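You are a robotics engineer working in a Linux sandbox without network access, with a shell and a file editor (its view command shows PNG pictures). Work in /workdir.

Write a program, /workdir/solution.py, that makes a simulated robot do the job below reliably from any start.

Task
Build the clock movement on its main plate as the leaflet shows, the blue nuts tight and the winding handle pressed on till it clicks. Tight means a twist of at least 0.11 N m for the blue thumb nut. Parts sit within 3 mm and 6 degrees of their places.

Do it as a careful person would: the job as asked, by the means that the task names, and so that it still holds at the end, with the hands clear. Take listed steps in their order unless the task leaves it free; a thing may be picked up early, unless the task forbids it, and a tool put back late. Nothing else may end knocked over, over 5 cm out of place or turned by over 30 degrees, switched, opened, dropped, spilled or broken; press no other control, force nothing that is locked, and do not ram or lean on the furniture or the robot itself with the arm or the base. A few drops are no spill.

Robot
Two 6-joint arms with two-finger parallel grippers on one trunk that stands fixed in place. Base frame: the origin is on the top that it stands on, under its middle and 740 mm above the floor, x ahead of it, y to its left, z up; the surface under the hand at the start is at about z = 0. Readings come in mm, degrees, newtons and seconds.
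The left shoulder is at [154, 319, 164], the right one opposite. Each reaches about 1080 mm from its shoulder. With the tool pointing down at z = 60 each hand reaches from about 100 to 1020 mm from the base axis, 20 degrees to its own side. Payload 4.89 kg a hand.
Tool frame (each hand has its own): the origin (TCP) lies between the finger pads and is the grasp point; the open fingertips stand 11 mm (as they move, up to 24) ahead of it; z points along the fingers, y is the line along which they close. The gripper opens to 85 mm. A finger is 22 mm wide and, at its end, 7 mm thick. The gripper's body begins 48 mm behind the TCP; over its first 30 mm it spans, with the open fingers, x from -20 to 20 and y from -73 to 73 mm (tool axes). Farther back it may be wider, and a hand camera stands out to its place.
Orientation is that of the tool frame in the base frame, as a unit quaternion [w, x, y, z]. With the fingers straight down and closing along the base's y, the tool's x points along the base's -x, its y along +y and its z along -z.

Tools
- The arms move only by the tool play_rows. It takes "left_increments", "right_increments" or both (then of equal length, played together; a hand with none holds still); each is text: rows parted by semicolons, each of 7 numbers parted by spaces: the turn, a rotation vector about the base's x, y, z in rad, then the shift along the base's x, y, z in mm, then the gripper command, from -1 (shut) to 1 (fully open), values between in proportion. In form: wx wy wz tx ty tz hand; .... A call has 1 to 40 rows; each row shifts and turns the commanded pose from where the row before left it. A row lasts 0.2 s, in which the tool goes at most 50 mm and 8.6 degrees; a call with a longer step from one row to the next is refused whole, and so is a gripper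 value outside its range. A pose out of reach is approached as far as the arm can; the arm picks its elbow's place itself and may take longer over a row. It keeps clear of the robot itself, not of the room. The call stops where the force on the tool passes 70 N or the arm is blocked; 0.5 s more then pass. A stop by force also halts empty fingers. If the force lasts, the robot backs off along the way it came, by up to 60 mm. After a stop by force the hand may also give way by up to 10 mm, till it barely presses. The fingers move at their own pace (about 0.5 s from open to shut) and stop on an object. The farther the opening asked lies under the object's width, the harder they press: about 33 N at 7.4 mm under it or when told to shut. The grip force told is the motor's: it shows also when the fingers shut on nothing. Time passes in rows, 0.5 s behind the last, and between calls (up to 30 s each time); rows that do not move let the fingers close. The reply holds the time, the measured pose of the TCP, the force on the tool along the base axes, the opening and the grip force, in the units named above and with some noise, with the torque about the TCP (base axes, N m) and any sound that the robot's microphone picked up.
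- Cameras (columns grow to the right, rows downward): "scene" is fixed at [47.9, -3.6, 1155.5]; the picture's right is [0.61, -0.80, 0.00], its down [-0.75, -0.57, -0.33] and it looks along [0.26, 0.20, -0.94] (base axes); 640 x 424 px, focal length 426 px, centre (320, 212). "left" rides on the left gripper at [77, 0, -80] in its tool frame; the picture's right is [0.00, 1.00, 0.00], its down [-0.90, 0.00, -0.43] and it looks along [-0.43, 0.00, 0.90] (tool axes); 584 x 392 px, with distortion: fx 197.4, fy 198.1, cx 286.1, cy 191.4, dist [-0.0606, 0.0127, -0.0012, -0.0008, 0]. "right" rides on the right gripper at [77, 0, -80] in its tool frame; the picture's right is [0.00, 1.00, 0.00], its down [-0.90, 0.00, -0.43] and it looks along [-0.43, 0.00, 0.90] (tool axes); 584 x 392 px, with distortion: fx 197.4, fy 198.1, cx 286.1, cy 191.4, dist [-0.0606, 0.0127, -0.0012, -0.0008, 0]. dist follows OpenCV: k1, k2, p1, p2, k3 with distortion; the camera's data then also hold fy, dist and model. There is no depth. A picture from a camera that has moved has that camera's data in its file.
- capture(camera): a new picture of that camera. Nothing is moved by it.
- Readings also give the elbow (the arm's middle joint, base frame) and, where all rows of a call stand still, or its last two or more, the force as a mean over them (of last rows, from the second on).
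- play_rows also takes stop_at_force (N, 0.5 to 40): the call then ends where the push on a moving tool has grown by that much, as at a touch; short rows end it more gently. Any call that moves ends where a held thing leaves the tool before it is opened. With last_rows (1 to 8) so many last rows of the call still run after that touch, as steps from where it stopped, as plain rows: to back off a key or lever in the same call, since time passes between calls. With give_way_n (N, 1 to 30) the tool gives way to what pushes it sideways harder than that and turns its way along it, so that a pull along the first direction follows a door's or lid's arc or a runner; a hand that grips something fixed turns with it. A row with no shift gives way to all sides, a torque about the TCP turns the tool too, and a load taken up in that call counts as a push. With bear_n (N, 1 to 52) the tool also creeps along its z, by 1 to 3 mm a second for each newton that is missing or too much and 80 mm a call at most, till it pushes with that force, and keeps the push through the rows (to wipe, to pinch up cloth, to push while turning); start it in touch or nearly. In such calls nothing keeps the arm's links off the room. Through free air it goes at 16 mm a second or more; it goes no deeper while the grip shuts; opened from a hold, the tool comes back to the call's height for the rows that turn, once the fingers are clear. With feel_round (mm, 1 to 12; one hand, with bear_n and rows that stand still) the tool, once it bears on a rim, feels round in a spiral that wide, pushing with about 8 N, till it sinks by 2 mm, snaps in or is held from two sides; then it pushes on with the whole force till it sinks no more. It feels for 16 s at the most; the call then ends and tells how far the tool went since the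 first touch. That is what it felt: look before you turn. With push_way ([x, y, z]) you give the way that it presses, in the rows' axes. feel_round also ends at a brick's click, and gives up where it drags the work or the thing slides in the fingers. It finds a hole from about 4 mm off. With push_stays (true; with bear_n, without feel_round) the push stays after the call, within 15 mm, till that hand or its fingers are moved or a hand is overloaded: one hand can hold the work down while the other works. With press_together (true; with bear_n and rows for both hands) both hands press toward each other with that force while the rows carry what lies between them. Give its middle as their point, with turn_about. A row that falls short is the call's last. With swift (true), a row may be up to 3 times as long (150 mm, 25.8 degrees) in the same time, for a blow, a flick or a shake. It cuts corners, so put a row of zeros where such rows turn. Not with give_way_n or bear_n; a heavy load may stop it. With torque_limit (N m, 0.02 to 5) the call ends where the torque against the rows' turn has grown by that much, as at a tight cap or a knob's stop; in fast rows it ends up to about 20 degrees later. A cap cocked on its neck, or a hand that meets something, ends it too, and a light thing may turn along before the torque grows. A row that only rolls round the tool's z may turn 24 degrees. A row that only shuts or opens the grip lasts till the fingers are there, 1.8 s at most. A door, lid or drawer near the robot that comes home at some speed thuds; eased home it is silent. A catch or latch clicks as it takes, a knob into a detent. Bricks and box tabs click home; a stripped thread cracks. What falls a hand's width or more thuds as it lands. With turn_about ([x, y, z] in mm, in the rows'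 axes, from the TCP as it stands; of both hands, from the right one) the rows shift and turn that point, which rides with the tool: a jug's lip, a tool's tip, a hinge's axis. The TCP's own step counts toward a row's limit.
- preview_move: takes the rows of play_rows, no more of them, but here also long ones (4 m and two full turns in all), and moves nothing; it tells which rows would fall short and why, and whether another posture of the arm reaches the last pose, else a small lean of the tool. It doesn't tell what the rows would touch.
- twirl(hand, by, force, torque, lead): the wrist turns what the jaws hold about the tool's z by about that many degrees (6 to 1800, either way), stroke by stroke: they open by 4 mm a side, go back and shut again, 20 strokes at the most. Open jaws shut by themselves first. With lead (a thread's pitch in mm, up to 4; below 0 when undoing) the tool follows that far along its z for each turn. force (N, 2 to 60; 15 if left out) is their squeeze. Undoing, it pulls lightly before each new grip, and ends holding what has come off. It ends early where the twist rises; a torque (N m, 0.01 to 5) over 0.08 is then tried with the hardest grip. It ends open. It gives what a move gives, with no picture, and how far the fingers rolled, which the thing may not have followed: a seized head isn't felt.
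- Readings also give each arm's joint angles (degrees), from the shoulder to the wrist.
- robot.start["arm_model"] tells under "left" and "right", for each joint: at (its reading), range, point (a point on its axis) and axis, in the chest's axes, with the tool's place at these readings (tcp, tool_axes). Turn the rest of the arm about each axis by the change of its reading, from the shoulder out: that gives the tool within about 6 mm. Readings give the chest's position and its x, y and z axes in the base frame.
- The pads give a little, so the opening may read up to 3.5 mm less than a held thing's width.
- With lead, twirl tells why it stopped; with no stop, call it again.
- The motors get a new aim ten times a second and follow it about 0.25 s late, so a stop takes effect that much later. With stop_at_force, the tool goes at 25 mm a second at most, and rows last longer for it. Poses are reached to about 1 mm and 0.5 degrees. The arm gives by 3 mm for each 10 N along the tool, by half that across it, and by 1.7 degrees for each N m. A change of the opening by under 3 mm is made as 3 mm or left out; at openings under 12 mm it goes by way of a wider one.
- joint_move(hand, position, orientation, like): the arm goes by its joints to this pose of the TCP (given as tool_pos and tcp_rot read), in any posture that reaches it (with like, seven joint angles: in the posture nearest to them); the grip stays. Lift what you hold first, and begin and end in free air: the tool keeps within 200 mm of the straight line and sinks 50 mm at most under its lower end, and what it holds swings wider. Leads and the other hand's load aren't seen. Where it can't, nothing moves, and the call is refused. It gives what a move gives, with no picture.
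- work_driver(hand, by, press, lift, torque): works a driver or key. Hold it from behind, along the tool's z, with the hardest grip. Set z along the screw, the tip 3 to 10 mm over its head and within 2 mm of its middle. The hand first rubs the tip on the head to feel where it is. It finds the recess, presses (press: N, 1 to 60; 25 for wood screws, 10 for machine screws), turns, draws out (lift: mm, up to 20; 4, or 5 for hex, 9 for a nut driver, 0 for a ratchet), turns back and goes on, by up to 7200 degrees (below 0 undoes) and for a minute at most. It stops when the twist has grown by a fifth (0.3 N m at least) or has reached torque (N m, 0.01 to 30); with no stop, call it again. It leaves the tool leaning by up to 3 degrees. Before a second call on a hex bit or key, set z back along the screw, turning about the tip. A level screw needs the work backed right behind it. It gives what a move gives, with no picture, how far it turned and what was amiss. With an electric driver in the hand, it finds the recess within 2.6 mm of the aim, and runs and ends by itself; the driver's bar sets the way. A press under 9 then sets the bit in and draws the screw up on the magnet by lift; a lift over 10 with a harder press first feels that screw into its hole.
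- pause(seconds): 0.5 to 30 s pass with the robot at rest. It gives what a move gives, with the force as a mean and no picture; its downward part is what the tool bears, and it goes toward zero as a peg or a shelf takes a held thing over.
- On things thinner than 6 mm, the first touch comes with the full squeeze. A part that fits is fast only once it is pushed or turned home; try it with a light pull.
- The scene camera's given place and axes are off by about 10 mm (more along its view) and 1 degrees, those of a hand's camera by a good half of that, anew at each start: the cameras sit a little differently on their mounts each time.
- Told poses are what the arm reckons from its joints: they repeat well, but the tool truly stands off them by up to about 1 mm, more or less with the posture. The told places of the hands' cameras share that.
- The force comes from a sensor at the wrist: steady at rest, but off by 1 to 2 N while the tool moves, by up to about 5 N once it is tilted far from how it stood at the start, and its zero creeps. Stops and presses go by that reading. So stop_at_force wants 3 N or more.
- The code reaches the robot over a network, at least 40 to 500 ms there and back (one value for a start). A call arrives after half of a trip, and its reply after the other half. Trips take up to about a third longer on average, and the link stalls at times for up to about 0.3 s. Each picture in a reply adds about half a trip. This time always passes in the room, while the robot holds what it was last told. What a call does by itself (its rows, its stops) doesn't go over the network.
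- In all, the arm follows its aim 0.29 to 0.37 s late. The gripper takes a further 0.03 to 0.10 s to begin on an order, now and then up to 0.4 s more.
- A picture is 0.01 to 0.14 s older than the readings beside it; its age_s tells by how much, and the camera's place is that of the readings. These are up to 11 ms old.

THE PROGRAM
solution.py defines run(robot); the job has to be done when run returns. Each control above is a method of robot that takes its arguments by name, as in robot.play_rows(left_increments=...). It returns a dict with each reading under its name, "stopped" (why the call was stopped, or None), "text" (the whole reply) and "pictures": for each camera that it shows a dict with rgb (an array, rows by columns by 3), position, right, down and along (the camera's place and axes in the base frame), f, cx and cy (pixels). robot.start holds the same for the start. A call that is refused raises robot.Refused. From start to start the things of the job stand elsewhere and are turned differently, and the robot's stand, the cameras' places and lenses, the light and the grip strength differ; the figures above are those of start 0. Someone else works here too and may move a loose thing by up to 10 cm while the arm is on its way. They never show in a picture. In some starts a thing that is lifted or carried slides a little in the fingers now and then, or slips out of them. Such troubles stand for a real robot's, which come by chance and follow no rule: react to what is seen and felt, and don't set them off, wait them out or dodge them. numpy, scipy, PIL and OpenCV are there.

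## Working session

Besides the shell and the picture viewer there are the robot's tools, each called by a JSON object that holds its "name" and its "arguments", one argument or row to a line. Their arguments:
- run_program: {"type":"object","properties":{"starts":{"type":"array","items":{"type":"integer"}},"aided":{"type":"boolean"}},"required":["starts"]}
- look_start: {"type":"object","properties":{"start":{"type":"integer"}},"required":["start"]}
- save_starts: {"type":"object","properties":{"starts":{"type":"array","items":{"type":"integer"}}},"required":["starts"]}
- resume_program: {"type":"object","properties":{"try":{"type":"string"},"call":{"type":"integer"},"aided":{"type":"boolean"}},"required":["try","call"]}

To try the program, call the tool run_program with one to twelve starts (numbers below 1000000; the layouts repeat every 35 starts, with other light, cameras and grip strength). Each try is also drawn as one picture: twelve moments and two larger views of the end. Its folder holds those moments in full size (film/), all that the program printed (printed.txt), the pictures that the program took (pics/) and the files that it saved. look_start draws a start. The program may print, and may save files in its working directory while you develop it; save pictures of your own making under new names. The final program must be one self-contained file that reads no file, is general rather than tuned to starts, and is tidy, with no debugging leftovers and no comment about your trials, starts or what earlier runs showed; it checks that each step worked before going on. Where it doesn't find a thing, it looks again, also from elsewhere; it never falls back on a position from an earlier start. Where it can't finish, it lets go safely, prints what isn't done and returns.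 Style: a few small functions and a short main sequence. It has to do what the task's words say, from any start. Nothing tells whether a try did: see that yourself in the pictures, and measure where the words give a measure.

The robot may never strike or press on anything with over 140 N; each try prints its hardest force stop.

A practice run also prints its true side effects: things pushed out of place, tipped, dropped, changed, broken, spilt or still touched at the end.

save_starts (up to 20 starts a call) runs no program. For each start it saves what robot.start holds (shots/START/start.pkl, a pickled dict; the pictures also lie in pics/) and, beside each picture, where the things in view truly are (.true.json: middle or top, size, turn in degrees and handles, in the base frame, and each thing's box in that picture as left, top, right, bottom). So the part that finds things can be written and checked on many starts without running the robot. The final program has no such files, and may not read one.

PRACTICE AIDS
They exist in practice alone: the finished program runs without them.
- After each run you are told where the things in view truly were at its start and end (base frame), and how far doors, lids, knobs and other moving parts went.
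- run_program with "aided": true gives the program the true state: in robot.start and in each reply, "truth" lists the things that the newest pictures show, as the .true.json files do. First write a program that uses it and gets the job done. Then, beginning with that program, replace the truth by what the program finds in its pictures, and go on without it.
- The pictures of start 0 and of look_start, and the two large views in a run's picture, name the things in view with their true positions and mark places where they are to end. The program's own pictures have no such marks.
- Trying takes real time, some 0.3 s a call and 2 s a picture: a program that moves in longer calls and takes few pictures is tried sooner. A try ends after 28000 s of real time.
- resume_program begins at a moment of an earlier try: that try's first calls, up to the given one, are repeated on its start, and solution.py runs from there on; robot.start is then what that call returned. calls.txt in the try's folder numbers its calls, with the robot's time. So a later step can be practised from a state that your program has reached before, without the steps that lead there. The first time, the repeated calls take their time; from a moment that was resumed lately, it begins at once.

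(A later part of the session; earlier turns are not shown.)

```bash
cd /workdir && cat src/40_arm.py src/50_cell.py src/55_survey.py
```

```text
# ---------------------------------------------------------------- the arms

UPPER_ARM, FOREARM, WRIST_LINK, HAND_LENGTH = 425.0, 392.0, 100.0, 242.0
SHOULDER_OFFSET, WRIST_OFFSET = 138.0, 134.0
STILL = [np.zeros(6)] * 2
READY, RAISED, PARKED = (0, 400, 620, 90, 90, 0), (20, 380, 880, 90, 90, 0), (90, 280, 935, 90, 90, 0)


class Linkage:
    """One arm's geometry. A posture is (azimuth, wrist radius, wrist height, pitch, lean, roll)."""

    def __init__(self, start, side):
        self.foot = np.add(start["arm_model"][side]["point"][0], start["chest position"])
        self.mirror = np.array([1.0, -np.sign(self.foot[1]), 1.0])

    def plane(self, azimuth):
        return heading(azimuth) * self.mirror, heading(azimuth + 90) * self.mirror

    def posture(self, tool):
        wrist = tool.p - HAND_LENGTH * tool.axis - self.foot
        x, y, z = (wrist * self.mirror)
        radius = np.sqrt(max(x * x + y * y - WRIST_OFFSET ** 2, 0))
        azimuth = np.degrees(np.arctan2(y, x) - np.arctan2(WRIST_OFFSET, radius))
        out, side = self.plane(azimuth)
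        pitch = np.degrees(np.arctan2(tool.axis @ out, -tool.axis[2]))
        link = np.cos(np.radians(pitch)) * out + np.sin(np.radians(pitch)) * UP
        roll = np.degrees(np.arctan2(tool.R[:, 1] @ link, -tool.R[:, 0] @ link))
        return np.array([azimuth, radius, z + self.foot[2], 90 - pitch, angle(tool.axis, side), roll])

    def tool(self, posture):
        azimuth, radius, height, pitch, lean, roll = posture
        out, side = self.plane(azimuth)
        pitch, lean, roll = np.radians([pitch, lean, roll])
        link = np.sin(pitch) * out + np.cos(pitch) * UP
        z = np.cos(lean) * side + np.sin(lean) * (np.cos(pitch) * out - np.sin(pitch) * UP)
        x = -np.cos(roll) * link + np.sin(roll) * np.cross(z, -link)
        wrist = self.foot + radius * out + WRIST_OFFSET * side + (height - self.foot[2]) * UP
        return Pose(wrist + HAND_LENGTH * z, np.c_[x, np.cross(z, x), z])

    def links(self, posture):
        """Balls (x, y, z, radius) that cover the arm, or None where the posture is out of reach."""
        azimuth, radius, height, pitch, lean, roll = posture
        out, side = self.plane(azimuth)
        r = radius - WRIST_LINK * np.sin(np.radians(pitch))
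        h = height - self.foot[2] - WRIST_LINK * np.cos(np.radians(pitch))
        bend = (r * r + h * h - UPPER_ARM ** 2 - FOREARM ** 2) / (2 * UPPER_ARM * FOREARM)
        if not -0.94 < bend < 0.97 or abs(roll) > 168 or radius < 180 or abs(azimuth) > 165 or not 25 < lean < 155:
            return None
        bend = np.arccos(bend)
        lift = np.arctan2(r, h) - np.arctan2(FOREARM * np.sin(bend), UPPER_ARM + FOREARM * np.cos(bend))
        elbow = self.foot + UPPER_ARM * (np.sin(lift) * out + np.cos(lift) * UP)
        knuckle = self.foot + r * out + h * UP
        tool = self.tool(posture)
        wrist = tool.p - HAND_LENGTH * tool.axis
        chain = [(self.foot + SHOULDER_OFFSET * side, 62), (elbow + SHOULDER_OFFSET * side, 68), (elbow, 72),
                 (knuckle + 30 * unit(knuckle - elbow), 55), (knuckle + WRIST_OFFSET * side, 55), (wrist, 55),
                 (tool.p - 120 * tool.axis, 45)]
        return np.vstack([np.linspace(np.r_[a], np.r_[b], 6) for a, b in zip(chain, chain[1:])])

    def arc(self, start, goal, pace=49.0):
        """Tool poses from start to goal, swinging round the arm's foot."""
        a, b = self.posture(start), self.posture(goal)
        count = 1
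        while True:
            poses = [self.tool(posture) for posture in np.linspace(a, b, count + 1)]
            for pose, z in zip(poses, np.linspace(start.p[2], goal.p[2], count + 1)):
                pose.p[2] = z
            steps = np.array([p.step_to(q) for p, q in zip(poses, poses[1:])])
            excess = (np.linalg.norm(steps.reshape(-1, 2, 3), axis=2) / (pace, 0.147)).max()
            if excess <= 1:
                return poses
            count = max(count + 1, int(count * excess))


def row_text(steps, grip):
    return "; ".join(" ".join(f"{v:.5f}" for v in (*step[3:], *step[:3], grip)) for step in steps)


class Hand:
    """One arm with its gripper and camera.

    The offset brings its readings into line with the other arm's; the load is the part last taken, in the tool's frame.
    """

    def __init__(self, robot, side):
        self.robot, self.side = robot, side
        self.linkage = Linkage(robot.start, side)
        self.reply = robot.start
        self.opening, self.load = 85.0, None
        self.mount, self.offset = Pose(), np.zeros(3)

    def reading(self, name):
        return np.array(self.reply[f"{self.side}_{name}"])

    @property
    def pose(self):
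        w, x, y, z = self.reading("tcp_rot")
        return Pose(self.reading("tool_pos") + self.offset, Rotation.from_quat([x, y, z, w]).as_matrix())

    @property
    def width(self):
        return float(self.reading("grip_width"))

    @property
    def push(self):
        """The upward force on the tool."""
        return float(self.reading("ft_force")[2])

    def play(self, steps, **options):
        """Plays the steps; tells whether something stopped them."""
        for i in range(0, len(steps), 40):
            rows = {f"{self.side}_increments": row_text(steps[i:i + 40], self.opening / 42.5 - 1)}
            try:
                self.reply = self.robot.play_rows(**rows, **options)
            except self.robot.Refused as refusal:
                raise Trouble(f"a move was refused: {refusal}") from refusal
            if self.reply["stopped"]:
                return True
        return False

    def allows(self, poses):
        """Whether the arm can go through these poses without meeting the robot."""
        poses = [poses[i] for i in np.unique(np.linspace(0, len(poses) - 1, 41).round().astype(int))]
        rows = row_text([a.step_to(b) for a, b in zip(poses, poses[1:])], self.opening / 42.5 - 1)
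        try:
            return "every row is in reach" in self.robot.preview_move(**{f"{self.side}_increments": rows})["text"]
        except self.robot.Refused:
            return False

    def look(self):
        return View(self.robot.capture(camera=self.side)["pictures"][self.side], self)

    def follow(self, poses, rest=1, **options):
        return self.play([a.step_to(b) for a, b in zip(poses, poses[1:])] + [np.zeros(6)] * rest, **options)

    def slide(self, goal, pace=45.0, **options):
        return self.follow(line(self.pose, goal, pace), **options)

    def settle(self, goal):
        """Corrects the pose till the readings agree with the goal."""
        for _ in range(5):
            if self.slide(goal, 10, rest=2):
                raise Trouble(f"the hand was stopped: {self.reply['stopped']}")
            error = self.pose.step_to(goal)
            if np.linalg.norm(error[:2]) < 0.35 and abs(error[2]) < 1 and np.linalg.norm(error[3:]) < 0.005:
                return

    def lower(self, height, slowly=7.0, force=4.0):
        """Goes straight down, the last stretch slowly, and tells whether it met something.

        A touch well above the height is only believed when it comes again.
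        """
        free = self.push
        while True:
            start = self.pose
            drop = max(start.p[2] - height, 0.0)
            depths = [d for d in range(int(drop) + 1) if d % 4 == 0 or not 3 < d < drop - slowly] + [drop]
            if not self.follow([start + UP * -depth for depth in depths], rest=2, stop_at_force=force):
                return False
            self.ease_off(free)
            if self.pose.p[2] > start.p[2] - 1.5 or self.pose.p[2] < height + 4.5:
                return True

    def ease_off(self, free):
        for _ in range(5):
            if self.push - free > 1.5:
                self.play([np.r_[0, 0, 0.2 + 0.25 * (self.push - free), 0, 0, 0], *STILL])

    def lift(self, height, pace=8.0):
        if self.slide(self.pose + height * UP, pace):
            raise Trouble(f"the lift was cut short: {self.reply['stopped']}")

    @property
    def holds(self):
        return self.opening == 0 and self.width > 1.2

    def grip(self, opening):
        self.opening = min(opening, 85.0)
        self.play(STILL)


def line(start, goal, pace=45.0):
    step = start.step_to(goal)
    count = int(max(1, np.ceil(np.linalg.norm(step[:3]) / pace), np.ceil(np.linalg.norm(step[3:]) / 0.148)))
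    return [start.nudged(step * k / count) for k in range(count + 1)]
# ---------------------------------------------------------------- getting about

TRAVEL = 170.0
STAND = [drum(106, 0, 40), block((-50, 50), (-30, 30), (40, 105)),
         bar((-20, 0, 100), (-140, 0, 1000), 44, 44, normal=unit((15, 0, 2)))]


def easel(foot, half_width):
    return block((-half_width, half_width), (0, 300), (-150, 0)).moved(foot @ Pose(R=turn(AHEAD, 60)))


def furniture(plate):
    """The two walls, the neighbouring kit, the bench's edge, and the room within which the two leaflets stand."""
    return placed([block((628, 1500), (-1500, 1500), (0, 2000)), block((-1500, 1500), (436, 1500), (0, 2000)),
                   block((-1000, -425), (-120, 230), (0, 100)), block((-600, 600), (-900, -308), (-2, 0)),
                   easel(Pose((-660, 238, 0)), 240), easel(Pose((0, 235, 0)), 250)], plate)


@functools.cache
def hand_skin(opening):
    """Points on the fingers' ends, and sparser ones on the rest of the hand."""
    solids = gripper(opening)
    return skin(solids[:4], 2.5), skin(solids[4:], 7)


def raised(pose, height=TRAVEL):
    return pose + UP * max(0.0, height - pose.p[2])


def viewpoints(target, height, yaw, tilt=0.0):
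    """Tool poses from which the camera sees the target, those nearest to the wish first."""
    choices = itertools.product(range(-180, 180, 20), (0, -0.5, 0.5, -1, 1, -1.6, 1.6), (0, 25, 60, 110, 180))
    for swerve, aside, extra in sorted(choices, key=lambda c: abs(c[0]) / 50 + abs(c[1]) * 1.5 + c[2] / 50):
        axes = downward(yaw + swerve, -tilt)
        far = height + extra
        yield Pose(target + axes @ (0.4 * (far + 80) - 77, aside * far, -far), axes)


class Cell:
    """Both hands, of which one works while the other is parked, and all they must keep clear of."""

    def __init__(self, robot):
        self.hands = Hand(robot, "left"), Hand(robot, "right")
        self.hand = self.hands[1]
        self.body = STAND + [drum(156, 0, 235, at=hand.linkage.foot[:2]) for hand in self.hands]
        self.plate = self.floor = self.last_seen = None
        self.furniture, self.main_plate = [], []
        self.parts, self.built, self.failures = [], [], []

    def set_plate(self, plate):
        self.plate, self.furniture, self.main_plate = plate, furniture(plate), placed(PLATE, plate)

    def spread(self):
        """Brings each arm to its own side, first the one that stands farther in."""
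        for self.hand in sorted(self.hands, key=lambda hand: -hand.linkage.posture(hand.pose)[0]):
            self.go(self.hand.linkage.tool(READY))
        self.hand = self.hands[1]

    def park(self):
        if not all(self.go(self.hand.linkage.tool(posture)) for posture in (RAISED, PARKED)):
            raise Trouble(f"the {self.hand.side} arm could not be parked")

    def use(self, hand):
        if hand is not self.hand:
            self.park()
            self.hand = hand

    def by_ease(self, point):
        """The hands, the one that works more easily at this point first."""
        return sorted(self.hands, key=lambda hand: abs(np.linalg.norm((point - hand.linkage.foot)[:2]) - 540))

    def obstacles(self, but=None):
        parts = [solid for part in self.parts + self.built if part is not but for solid in part.solids]
        return self.main_plate + parts + (self.floor.pegs if self.floor else [])

    def arm_fits(self, hand, tool, obstacles=()):
        links = hand.linkage.links(hand.linkage.posture(tool))
        if links is None:
            return False
        centres, radii = links[:, :3], links[:, 3]
        return (all((solid.distance(centres) > radii + 12).all() for solid in self.furniture)
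                and all((solid.distance(centres) > radii + 6).all() for solid in nearby(obstacles, centres, 70))
                and (centres[:, 2] > radii + 15).all())

    def clearance(self, hand, tool, opening, obstacles, rises=(0,)):
        """How far the hand stays from everything at this pose and so far above it; negative where it cannot be."""
        fingers, rest = (tool(points) for points in hand_skin(round(opening)))
        if rest[:, 2].min() < 13 or not self.arm_fits(hand, tool, obstacles):
            return -1.0
        fixed = self.furniture + self.body
        return min(gap(np.vstack([fingers + rise * UP for rise in rises]), obstacles), gap(rest, obstacles, 19) - 4,
                   gap(fingers, fixed, 17) - 2, gap(rest, fixed, 22) - 7)

    def skim(self, poses):
        """The poses at the least heights at which the hand and its load pass well over everything on the bench."""
        load = self.hand.load
        points = np.vstack([load.pose(load.kind.skin), *hand_skin(round(self.hand.width))])[::5]
        bounds, heights = np.array([solid.bounds for solid in self.obstacles()]), []
        for pose in poses:
            places = pose(points)[:, None]
            over = ((places[..., :2] > bounds[:, :2] - 18) & (places[..., :2] < bounds[:, 3:5] + 18)).all(-1)
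            heights.append(pose.p[2] + 12 + (np.where(over, bounds[:, 5], 12) - places[..., 2]).max())
        return [Pose((*pose.p[:2], z), pose.R) for pose, z in zip(poses, ndimage.maximum_filter1d(heights, 3))]

    def crossings(self, goal):
        """Ways across to over the goal. A load is kept low where that can be done, so that it cannot fall far."""
        hand, obstacles = self.hand, self.obstacles()
        start, end = raised(hand.pose), raised(goal)
        if hand.holds:
            low = self.skim(hand.linkage.arc(start, end, 25))
            if all(self.clearance(hand, pose, hand.width, obstacles) > 0.5 for pose in low):
                yield low
        azimuth, radius, *_, roll = (hand.linkage.posture(start) + hand.linkage.posture(end)) / 2
        detours = [hand.linkage.tool((min(azimuth, most), max(radius, 400), height, 90, 90, roll))
                   for most in (35, 10) for height in (450, 600, 800)]
        for stops in [(start, end)] + [(start, detour, end) for detour in detours]:
            across = [pose for a, b in zip(stops, stops[1:]) for pose in hand.linkage.arc(a, b)[1:]]
            if all(self.arm_fits(hand, pose) for pose in across):
                yield [start, *across]

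    def route(self, goal, onward=()):
        """Poses that lead up, over and down to the goal, from where the onward ones can follow; or None."""
        for across in self.crossings(goal):
            stops = [self.hand.pose, *across, goal]
            poses = stops[:1] + [pose for a, b in zip(stops, stops[1:]) for pose in line(a, b, 49.5)[1:]]
            if self.hand.allows([*poses, *onward]):
                return poses
        return None

    def go(self, goal, onward=()):
        """Moves there if there is a way; tells whether there was."""
        poses = self.route(goal, onward)
        if poses and (self.hand.follow(poses) or np.linalg.norm(self.hand.pose.p - goal.p) > 6):
            raise Trouble(f"the way was cut short: {self.hand.reply['stopped']}")
        return poses is not None

    def look_at(self, target, height, yaw, tilt=0.0):
        """A list with one picture of the target, empty if the working hand finds no viewpoint."""
        hand, obstacles = self.hand, self.obstacles()
        free = (pose for pose in viewpoints(target, height, yaw, tilt)
                if self.clearance(hand, pose, max(hand.opening, hand.width), obstacles) > 12)
        return [hand.look()] if any(self.go(pose) for pose in itertools.islice(free, 8)) else []
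# ---------------------------------------------------------------- looking round


def find_plate(cell):
    for x, y, yaw in ((260, -100, 0), (330, 50, 180), (300, -280, 90), (300, 250, 0)):
        for view in cell.look_at(np.array([x + 70.0, y, 0]), 320, yaw):
            plate = spot_plate(view)
            if plate:
                return plate
    raise Trouble("the main plate was not found")


def measure_plate(cell):
    """Calibrates the working hand's camera on the plate; returns the plate's pose for that hand, and the pictures."""
    views = []
    for height in (100, 125, 80):
        for x, y, yaw, tilt in ((-45, 0, -80, 0), (0, 0, -30, 25), (45, 10, 0, 0), (-45, -10, 30, 0),
                                (45, 0, 80, 0), (0, 0, 120, 25), (0, 0, 170, 0)):
            views += cell.look_at(cell.plate((x, y, PLATE_TOP)), height, yaw, tilt)
        if len(views) > 3:
            plate = calibrate(cell.hand, cell.plate, views)
            if edge_support(PLATE, plate, views, spacing=3) > 0.45:
                return plate, views
    raise Trouble(f"the {cell.hand.side} camera could not be set on the main plate")


def bench_views(cell, columns=(-330, -200, -70, 70, 240), rows=(-170, 10, 180)):
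    """Pictures of those stretches of the bench that lie handier for the working hand than for the other."""
    views = []
    for row, y in enumerate(rows):
        for column, x in enumerate(columns[::1 if row % 2 else -1]):
            target = cell.plate((x, y, 0))
            if cell.by_ease(target)[0] is cell.hand:
                views += cell.look_at(target, 140, (0, 90, 170, -90)[(column + 2 * row) % 4])
    return views


def missing(cell):
    """The kinds, with repeats, that are neither built in nor known to lie anywhere."""
    known = collections.Counter(part.kind for part in cell.parts + cell.built)
    return list((collections.Counter(KINDS[name] for name, *_ in STEPS) - known).elements())


def take_stock(cell, views, grid, hunches=()):
    """Looks for the missing parts in the views, and for the hunches anew; brings the list of parts up to date."""
    cell.parts = [Part(part.kind, part.pose) for part in cell.parts if part not in hunches]
    loose, built = ([solid for part in parts for solid in part.solids] for parts in (cell.parts, cell.built))
    grey = [solid for solid in cell.main_plate if solid.colour == STEEL]
    coloured = [solid for solid in cell.main_plate if solid.colour != STEEL]
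    for view in views:
        view.explain_grey(grey + cell.furniture[-2:])
        view.explain(coloured + view.own_hand + cell.furniture[:-2] + cell.body, 2.5)
        view.explain(loose + built)
    found = discover(missing(cell), views, grid, cell.main_plate[1:3] + built + cell.body + cell.furniture[-1:], hunches)
    cell.parts += found
    return found


def inspect(cell, place, height=65, yaws=(-110, 0, 110), hunches=()):
    """Takes a close look round the place; returns the parts found there afresh."""
    views = [view for yaw in yaws for view in cell.look_at(place, height, yaw)]
    hunches = [*hunches, *(part for part in cell.parts if np.linalg.norm((part.middle - place)[:2]) < 45)]
    return take_stock(cell, views, cell.floor.around(place, 150), hunches) if len(views) > 1 else []


def follow_up(cell, views, count):
    """While parts are missing, looks closely at what the views show but nothing explains."""
    looked = []
    for spot in hot_spots(views, cell.floor.grid) if missing(cell) else ():
        is_new = distance(cell.furniture, spot) > 0 and all(np.linalg.norm(spot - other) > 50 for other in looked)
        if missing(cell) and len(looked) < count and is_new:
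            cell.use(cell.by_ease(spot)[0])
            inspect(cell, spot)
            looked.append(spot)


def survey(cell):
    """Finds the plate, sets both cameras on it, and finds the boards and the parts."""
    left, right = cell.hands
    cell.spread()
    cell.use(left)
    cell.set_plate(find_plate(cell))
    plate, views = measure_plate(cell)
    cell.set_plate(plate)
    views += bench_views(cell)
    cell.use(right)
    plate, more = measure_plate(cell)
    right.offset = cell.plate.p - plate.p
    views += more + bench_views(cell)
    cell.floor = Floor(cell.plate, views)
    cell.furniture[-1] = easel(spot_leaflet(cell.plate, views), 215)
    take_stock(cell, views, cell.floor.grid)
    cell.floor.pegs = [peg for peg in cell.floor.pegs
                       if all(distance(part.solids, peg.pose.p + 5 * UP) > 12 for part in cell.parts)]
    follow_up(cell, views, 5)


def locate(cell, kind):
    """The loose parts of this kind. While none is known, it searches the whole bench from new places."""
    for shift in (0, 50):
        if all(part.kind is not kind for part in cell.parts):
            views = []
            for hand in sorted(cell.hands, key=lambda hand: hand is not cell.hand):
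                cell.use(hand)
                views += bench_views(cell, range(shift - 370, 600, 150), range(shift - 250, 300, 160))
            take_stock(cell, views, cell.floor.grid, cell.parts)
            follow_up(cell, views, 8)
    return [part for part in cell.parts if part.kind is kind]
```

```bash
cd /workdir && cat src/60_plan.py
```

```text
# ---------------------------------------------------------------- choosing a grip

MOST_SLANT, HOVER, RISES = 60, 50.0, (0, 8, 18, 32)


class Hold:
    """A stretch of a part, along the z of place, across which the pads may close.

    Spins are the ways in which they may (any, if none is given); tilts are those at which the part may be put down.
    """

    def __init__(self, name, width, bottom, top, cost=0.0, tilts=(0,), spins=(), place=Pose()):
        self.width, self.bottom, self.top, self.cost = width, bottom, top, cost
        self.tilts, self.spins, self.place = tilts, spins, place
        self.guards = placed(SHAPES[name] + ([drum(41, 31.2, 33.4)] if name == "fork" else []), place.inverse())

    @functools.cache
    def layouts(self, spin, lean, side):
        """Places of the fingertips, with costs, at which that side of the pads covers the stretch and nothing else."""
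        axes, length = downward(spin, lean), self.top - self.bottom
        x, z = np.meshgrid(np.arange(-12, 12.1, 1.5), np.arange(self.bottom - 14, self.top + 14, 0.5))
        tips = np.outer(x, heading(spin)) + np.outer(z, UP)
        x, _, z = ((np.outer(np.linspace(self.bottom, self.top, 40), UP) - tips[:, None]) @ axes).T
        covered = np.clip(np.minimum(11 - np.abs(x), -z) / 2.5, 0, 1) * (z > -35) + 1e-9
        share = np.minimum(covered.mean(0) * length / min(length, 10), 1)
        x, z = (np.average(values, 0, covered) for values in (x, z))
        wanted = (share > 0.25) & (side * x > 6 if side else np.abs(x) < (6.5 if lean else 0.1))
        tips, costs = tips[wanted], (1.5 / share - 1.5 + 0.02 * np.abs(x) - 0.01 * z)[wanted]
        pad = block((-11, 11), (0, 0), (-37, 0)).outline(UP, 2)[0]
        pads = np.unique(np.vstack([pad + sign * (self.width / 2 + 0.7) * ASIDE for sign in (-1, 1)]), axis=0)
        free = distance(self.guards, tips[:, None] + pads @ axes.T).min(1) > 0.65
        return tips[free], costs[free]

    def up(self, spin, tilt):
        """The direction in the part that points up when it is put down at this tilt."""
        return self.place.R @ turn(heading(spin + 90), -tilt) @ UP


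def drum_holds(name, *costs, tilts=(0, 72, -72)):
    return [Hold(name, 2 * solid.half[0], *solid.bounds[2::3], cost, tilts) for solid, cost in zip(SHAPES[name], costs)]


def bar_hold(name, link, cost=0.0):
    a, b = (np.array([*hole, 0]) for hole in HOLES[name][link:link + 2])
    return Hold(name, 10, 0, 4, cost, spins=(0, 180), place=Pose((a + b) / 2, frame(UP, b - a)))


HOLDS = {**{name: drum_holds(name, 0, 2.5, 1.5) for name in ("centre", "third", "fourth", "escape")},
         "barrel": drum_holds("barrel", 0, 2), "fork": drum_holds("fork", 0, 1.5),
         "balance": drum_holds("balance", 2, 0, 1.5), "ratchet": drum_holds("ratchet", 0, 2),
         "pillar": drum_holds("pillar", 0, tilts=(0, 90, -90, 180, -180)), "nut": drum_holds("nut", 0, tilts=(0, 90, -90)),
         "handle": [Hold("handle", 3, 15.7, 22, spins=(0, 180)), Hold("handle", 39, 25.4, 27.4, 1, (0, 98, -98), (-90, 90)),
                    Hold("handle", 10.3, 0, 15.7, 1, (0, 98, -98), (-90, 90))],
         "barrel bridge": [bar_hold("barrel bridge", link, cost) for link, cost in ((1, 0), (0, 2), (2, 2))],
         "train bridge": [bar_hold("train bridge", 0), bar_hold("train bridge", 5, 0.5)]}

Grip = collections.namedtuple("Grip", "tool width opening doubt", defaults=[3.5])
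Plan = collections.namedtuple("Plan", "cost hand part grip goal is_seat")


def cheapest(options, work_out):
    """Yields (cost, result) in order, for options (first cost, ...); work_out gives the rest only where needed."""
    queue = [(option[0], i, False, option[1:]) for i, option in enumerate(options)]
    heapq.heapify(queue)
    while queue:
        cost, i, is_done, item = heapq.heappop(queue)
        if is_done:
            yield cost, item
        else:
            extra, item = work_out(*item)
            if extra < np.inf:
                heapq.heappush(queue, (cost + extra, i, True, item))


def finger_corners(width, opening):
    """Corners of the fingers' ends, open and shut, from the point between the fingertips."""
    return np.array([(x, sign * y, z) for x in (-11, 0, 11) for sign in (-1, 1)
                     for y, z in ((width / 2, 0), (opening / 2 + 7, 0), (opening / 2 + 14, -5))])


def squeezes(points):
    """For points in the tool's axes: places of the fingertips at which the pads catch them, with widths and costs."""
    x, y, z = points.T
    middles, tips = (grid.reshape(-1, 1) for grid in np.meshgrid(np.arange(x.min() - 6, x.max() + 7, 3),
                                                                 np.arange(z.min() + 2, z.max() + 5, 1.0)))
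    margin = np.minimum(11 - np.abs(x - middles), tips - z)
    low, high = (sign * np.where(margin > -1, sign * y, np.inf).min(1, keepdims=True) for sign in (1, -1))
    patches = [(margin > 1.5) & (np.abs(y - end) < 0.8) for end in (low, high)]
    good = patches[0].any(1) & patches[1].any(1)
    a, b = (patch[good] @ points / patch[good].sum(1, keepdims=True) for patch in patches)
    depth = np.min([(patch * margin)[good].max(1) for patch in patches], axis=0)
    widths = (high - low)[good, 0]
    skew = np.linalg.norm((a - b)[:, ::2], axis=1) / (widths + 1)
    costs = (skew / 0.25) ** 2 + 6 / depth + np.linalg.norm((a + b) / 2 - points.mean(0), axis=1) / 10
    places = np.c_[middles[good], (low[good] + high[good]) / 2, tips[good]]
    return [item for item, slant in zip(zip(costs, places, widths), skew) if slant < 0.5 and 6 < item[2] < 70]


class Planner:
    """Ways for one hand to take a part where it lies, and to bring it to its seat or to a better place."""

    def __init__(self, cell, hand, part):
        self.cell, self.hand, self.part = cell, hand, part
        self.obstacles, self.own, self.known = cell.obstacles(but=part), part.solids, {}

    def cost_at(self, tool, opening):
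        """A cost for bringing the hand straight down to this pose; inf where it cannot get there."""
        key = (opening, *np.round(tool.p, 1), *np.round(tool.R[:, :2].ravel(), 2))
            least = self.cell.clearance(self.hand, tool, opening, self.obstacles, RISES)
            _, radius, _, _, lean, roll = self.hand.linkage.posture(tool)
            failed = sum(hand is self.hand and np.linalg.norm(pose.step_to(tool) / np.repeat((15, 0.5), 3)) < 1
                         for hand, pose in self.cell.failures)
            strain = (roll / 180) ** 2 + ((lean - 90) / 55) ** 2 + ((radius - 540) / 380) ** 4
            self.known[key] = 4 / least + strain + 3 * failed if least > 0.6 else np.inf

    def ways(self, leans):
        """Options (cost, hold, spin, lean, opening) whose fingers point down well enough and close about level."""
        for hold in HOLDS[self.part.kind.name]:
            axes = self.part.pose.R @ hold.place.R
            level = np.degrees(np.arctan2(axes[2, 1], axes[2, 0])) if self.part.pose.tilt > 1 else 0
            for spin, lean in itertools.product(hold.spins or level + np.arange(0, 360, 15), leans):
                _, slope, down = (axes @ downward(spin, lean))[2]
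                slant = np.degrees(np.arccos(np.clip(-down, -1, 1)))
                if slant < MOST_SLANT and abs(slope) < 0.45:
                    for play, extra in ((10, 0), (5.5, 1.2)):
                        yield hold.cost + (slant / 45) ** 2 + 3 * abs(slope) + extra, hold, spin, lean, hold.width + play

    @functools.lru_cache(maxsize=5000)
    def grip(self, hold, spin, lean, opening, side=0, tilt=0):
        """The cost of the best grip of this sort from which the part can be put down at that tilt, and the grip."""
        tips, costs = hold.layouts(spin if hold.spins else 0, lean, side)
        tips, axes = tips if hold.spins else tips @ turn(UP, spin).T, downward(spin, lean)
        ends, up = hold.place(tips[:, None] + finger_corners(hold.width, opening) @ axes.T), hold.up(spin, tilt)
        lowest = (self.part.kind.skin @ up).min() + 0.6 - 5 * self.part.kind.is_flat
        free = ((ends @ up).min(1, initial=99) > lowest) & self.have_room(self.part.pose(ends), 0.7)
        if not free.any():
            return np.inf, None
        best = np.where(free, costs, np.inf).argmin()
        grip = Grip(hold.place @ Pose(tips[best] - fingertip(hold.width) * axes[:, 2], axes), hold.width, opening)
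        return costs[best] + self.cost_of(grip), grip

    def have_room(self, ends, least):
        """Which of these sets of finger corners clear the bench, and everything on it."""
        free = self.cell.floor.gap(ends).min(1, initial=99) > least
        for solid in nearby(self.obstacles, ends[free].reshape(-1, 3), 1) if free.any() else ():
            free &= solid.distance(ends).min(1) > 1
        return free

    def cost_of(self, grip):
        tool = self.part.pose @ grip.tool
        fingers, rest = (tool(points) for points in hand_skin(round(grip.opening)))
        is_free = gap(np.vstack([rest] + [fingers + rise * UP for rise in range(0, 40, 5)]), self.own, 1) > 0.3
        return self.cost_at(tool, grip.opening) if is_free else np.inf

    def seatings(self, seat):
        """Plans that take the upright part straight to its seat, cheapest first."""
        def work_out(hold, spin, lean, opening, yaw):
            cost, grip = self.grip(hold, spin, lean, opening)
            goal = seat @ Pose(R=turn(UP, yaw))
            return (cost + self.cost_at(goal @ grip.tool, grip.width + 6) if cost < np.inf else cost), (grip, goal)

        kind = self.part.kind
        yaws = range(0, 360, 15) if kind.is_round else (0, 180) if kind.name == "handle" else (0,)
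        ways = [way for way in self.ways([0]) if way[1].cost < 0.9 and self.part.is_upright]
        for cost, (grip, goal) in cheapest([(*way, yaw) for way in ways for yaw in yaws], work_out):
            yield Plan(cost, self.hand, self.part, grip, goal, True)

    def holdings(self):
        """Grips by the part's holds, with the lean at which to put it down, upright if that can be done."""
        def work_out(hold, spin, lean, opening, side, tilt):
            cost, grip = self.grip(hold, spin, lean, opening, side, tilt)
            return cost, (grip, lean + tilt)

        options = [(cost + ((lean + tilt) / 45) ** 2 + 0.6 * abs(side) + 9 * (abs(hold.up(spin, tilt)[2]) < 0.99),
                    hold, spin, lean, opening, side, tilt)
                   for cost, hold, spin, lean, opening in self.ways(range(-170, 181, 10))
                   for tilt in hold.tilts if abs(lean + tilt) < MOST_SLANT for side in (0, -1, 1)]
        return cheapest(options, work_out)

    def pinchings(self):
        """Grips by whatever of the part lies between the pads, which may shift it; it is put down as it lay."""
        part, options = self.part, []
        points = part.pose(part.kind.skin[::1 + len(part.kind.skin) // 1500])
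        for yaw, lean in itertools.product(range(0, 360, 15), (0, -20, 20, -40, 40)):
            axes = downward(yaw, lean)
            found = sorted(squeezes(points @ axes), key=lambda item: item[0])
            ends = np.reshape([tip + finger_corners(width, width + 7) for _, tip, width in found], (-1, 18, 3)) @ axes.T
            for cost, tip, width in itertools.islice(itertools.compress(found, self.have_room(ends, 0.2)), 0, 30, 6):
                tool = part.pose.inverse() @ Pose(axes @ (tip - fingertip(width) * UP), axes)
                options.append((11 + cost + 2 * (lean / 45) ** 2, Grip(tool, width, width + 7, 0.6 * width), lean))
        return cheapest(options, lambda grip, lean: (self.cost_of(grip), (grip, lean)))

    def relays(self, spots):
        """Plans that put the part down on one of the spots, about cheapest first."""
        for grips in (self.holdings, self.pinchings):
            for cost, (grip, lean) in itertools.islice(grips(), 20):
                for extra, goal in itertools.islice(self.set_downs(grip, lean, spots), 2):
                    yield Plan(cost + extra, self.hand, self.part, grip, goal, False)

    def set_downs(self, grip, lean, spots):
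        """Poses of the part on the spots with the tool leaning so, each with its cost, cheapest first.

        A part is only laid down so that a leaning hand can stand it up from there.
        """
        def work_out(spot, yaw):
            axes = downward(yaw, lean) @ grip.tool.R.T
            bottom = (self.part.kind.skin @ axes[2]).min()
            goal = Pose(spot - (axes @ self.part.kind.middle) * (1, 1, 0) - bottom * UP, axes)
            cost = self.cost_at(goal @ grip.tool, grip.width + 12)
            if cost < np.inf and abs(goal.axis[2]) < 0.99:
                way = np.degrees(np.arctan2(goal.axis[1], goal.axis[0]))
                cost += self.cost_at(Pose(spot + 25 * UP + 22 * heading(way), downward(way, 54)), 45)
            return cost, goal

        return cheapest([(cost, spot, yaw) for cost, spot in spots for yaw in range(0, 360, 30)], work_out)

    def shoves(self):
        """Strokes (start, end) of the shut fingers that push the part to where it has more room, cheapest first."""
        def work_out(way, length, aside, height, spin):
            axes, stroke = downward(way + spin), Pose((*self.part.middle[:2], height), turn(UP, way))
            deep, wide = (14, 7) if spin % 180 == 0 else (12, 11)
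            x, y, z = stroke.local(points).T
            if not ((np.abs(y - aside) < wide - 1) & (z > 1.5)).any():
                return np.inf, None
            back = x[(np.abs(y - aside) < wide + 2 + 7 * (z > 4) * (wide == 7)) & (z > -1)].min() - deep - 3
            tips = stroke([(back + ahead, aside, 0) for ahead in range(0, length + 6, 5)])
            start, end = (Pose(tip + fingertip(0) * UP, axes) for tip in tips[[0, -1]])
            is_free = self.have_room(tips[:, None] + finger_corners(0, 0) @ axes.T, 1).all()
            return (self.cost_at(start, 0) + self.cost_at(end, 0) if is_free else np.inf), (start, end)

        def depth(shift):
            return -min(floor.gap(points + shift).min(), gap(points + shift, things, 0))

        floor, points, options = self.cell.floor, self.part.pose(self.part.kind.skin[::3]), []
        things = nearby(self.obstacles + self.cell.body + self.cell.furniture, points, 100) + self.cell.main_plate[:1]
        for way, length in itertools.product(range(0, 360, 10), (25, 50)):
            jam = max(depth(ahead * heading(way)) for ahead in range(0, length + 1, 5)) - depth(0)
            moved = points + length * heading(way)
            crowding = np.exp(-np.minimum(distance(things, moved), np.abs(floor.inside(moved))) / 15).mean()
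            options += [(jam + 12 * crowding + abs(aside) / 6 + rise / 4, way, length, aside, self.part.bottom + rise, spin)
                        for aside in (0, -4, 4, -8, 8) for rise in (2, 4.5, 7, 10) for spin in range(0, 360, 90)]
        return cheapest(options, work_out)


def free_spots(cell, hand, part, fitters):
    """A few bare places (cost, place) for the part that this hand and one of the fitters reach, away from its own."""
    floor, kind = cell.floor, part.kind
    bare = floor.room > (55 if kind.is_flat else 31 if kind.name == "barrel" else 20)
    places, room = floor.grid[bare][::3], floor.room[bare][::3]
    places[:, 2] = BOARD_TOP * (floor.inside(places) > 0)
    things = [solid for other in cell.parts for solid in other.solids] + cell.main_plate[:1] + cell.body
    clear = distance(things + cell.furniture, places + 20 * UP)
    reaches = {arm: np.linalg.norm((places - arm.linkage.foot)[:, :2], axis=1) for arm in cell.hands}
    strains = {arm: ((reach - 550) / 270) ** 4 for arm, reach in reaches.items()}
    costs = (30 / room + (70 / np.maximum(clear, 1)) ** 2 + np.linalg.norm(places - part.middle, axis=1) / 400
             + strains[hand] + np.min([strains[arm] for arm in fitters], axis=0))
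    spots = []
    for i in np.argsort(costs):
        if len(spots) < 8 and clear[i] > kind.radius + 15 and all(np.linalg.norm(places[i] - p) > 45 for _, p in spots):
            spots.append((costs[i], places[i]))
    return spots


def plans(cell, hand, part, seat):
    """Ways for the hand to bring the part to the seat, or else nearer to that; only the latter if seat is None."""
    planner = Planner(cell, hand, part)
    if seat:
        yield from itertools.islice(planner.seatings(seat), 12)
    over = Pose((seat @ HOLDS[part.kind.name][0].place if seat else cell.plate).p + 40 * UP)
    fitters = [arm for arm in cell.hands
               if sum(cell.arm_fits(arm, over @ Pose(R=downward(yaw))) for yaw in range(0, 360, 30)) > 5]
    yield from planner.relays(free_spots(cell, hand, part, fitters or cell.hands))


def best_plan(cell, part, seat):
    """The better of the two hands' first plans, or None."""
    firsts = [plan for hand in cell.hands for plan in itertools.islice(plans(cell, hand, part, seat), 1)]
    return min(firsts, key=lambda plan: plan.cost + 4 * (not plan.is_seat) + (plan.hand is not cell.hand), default=None)
```

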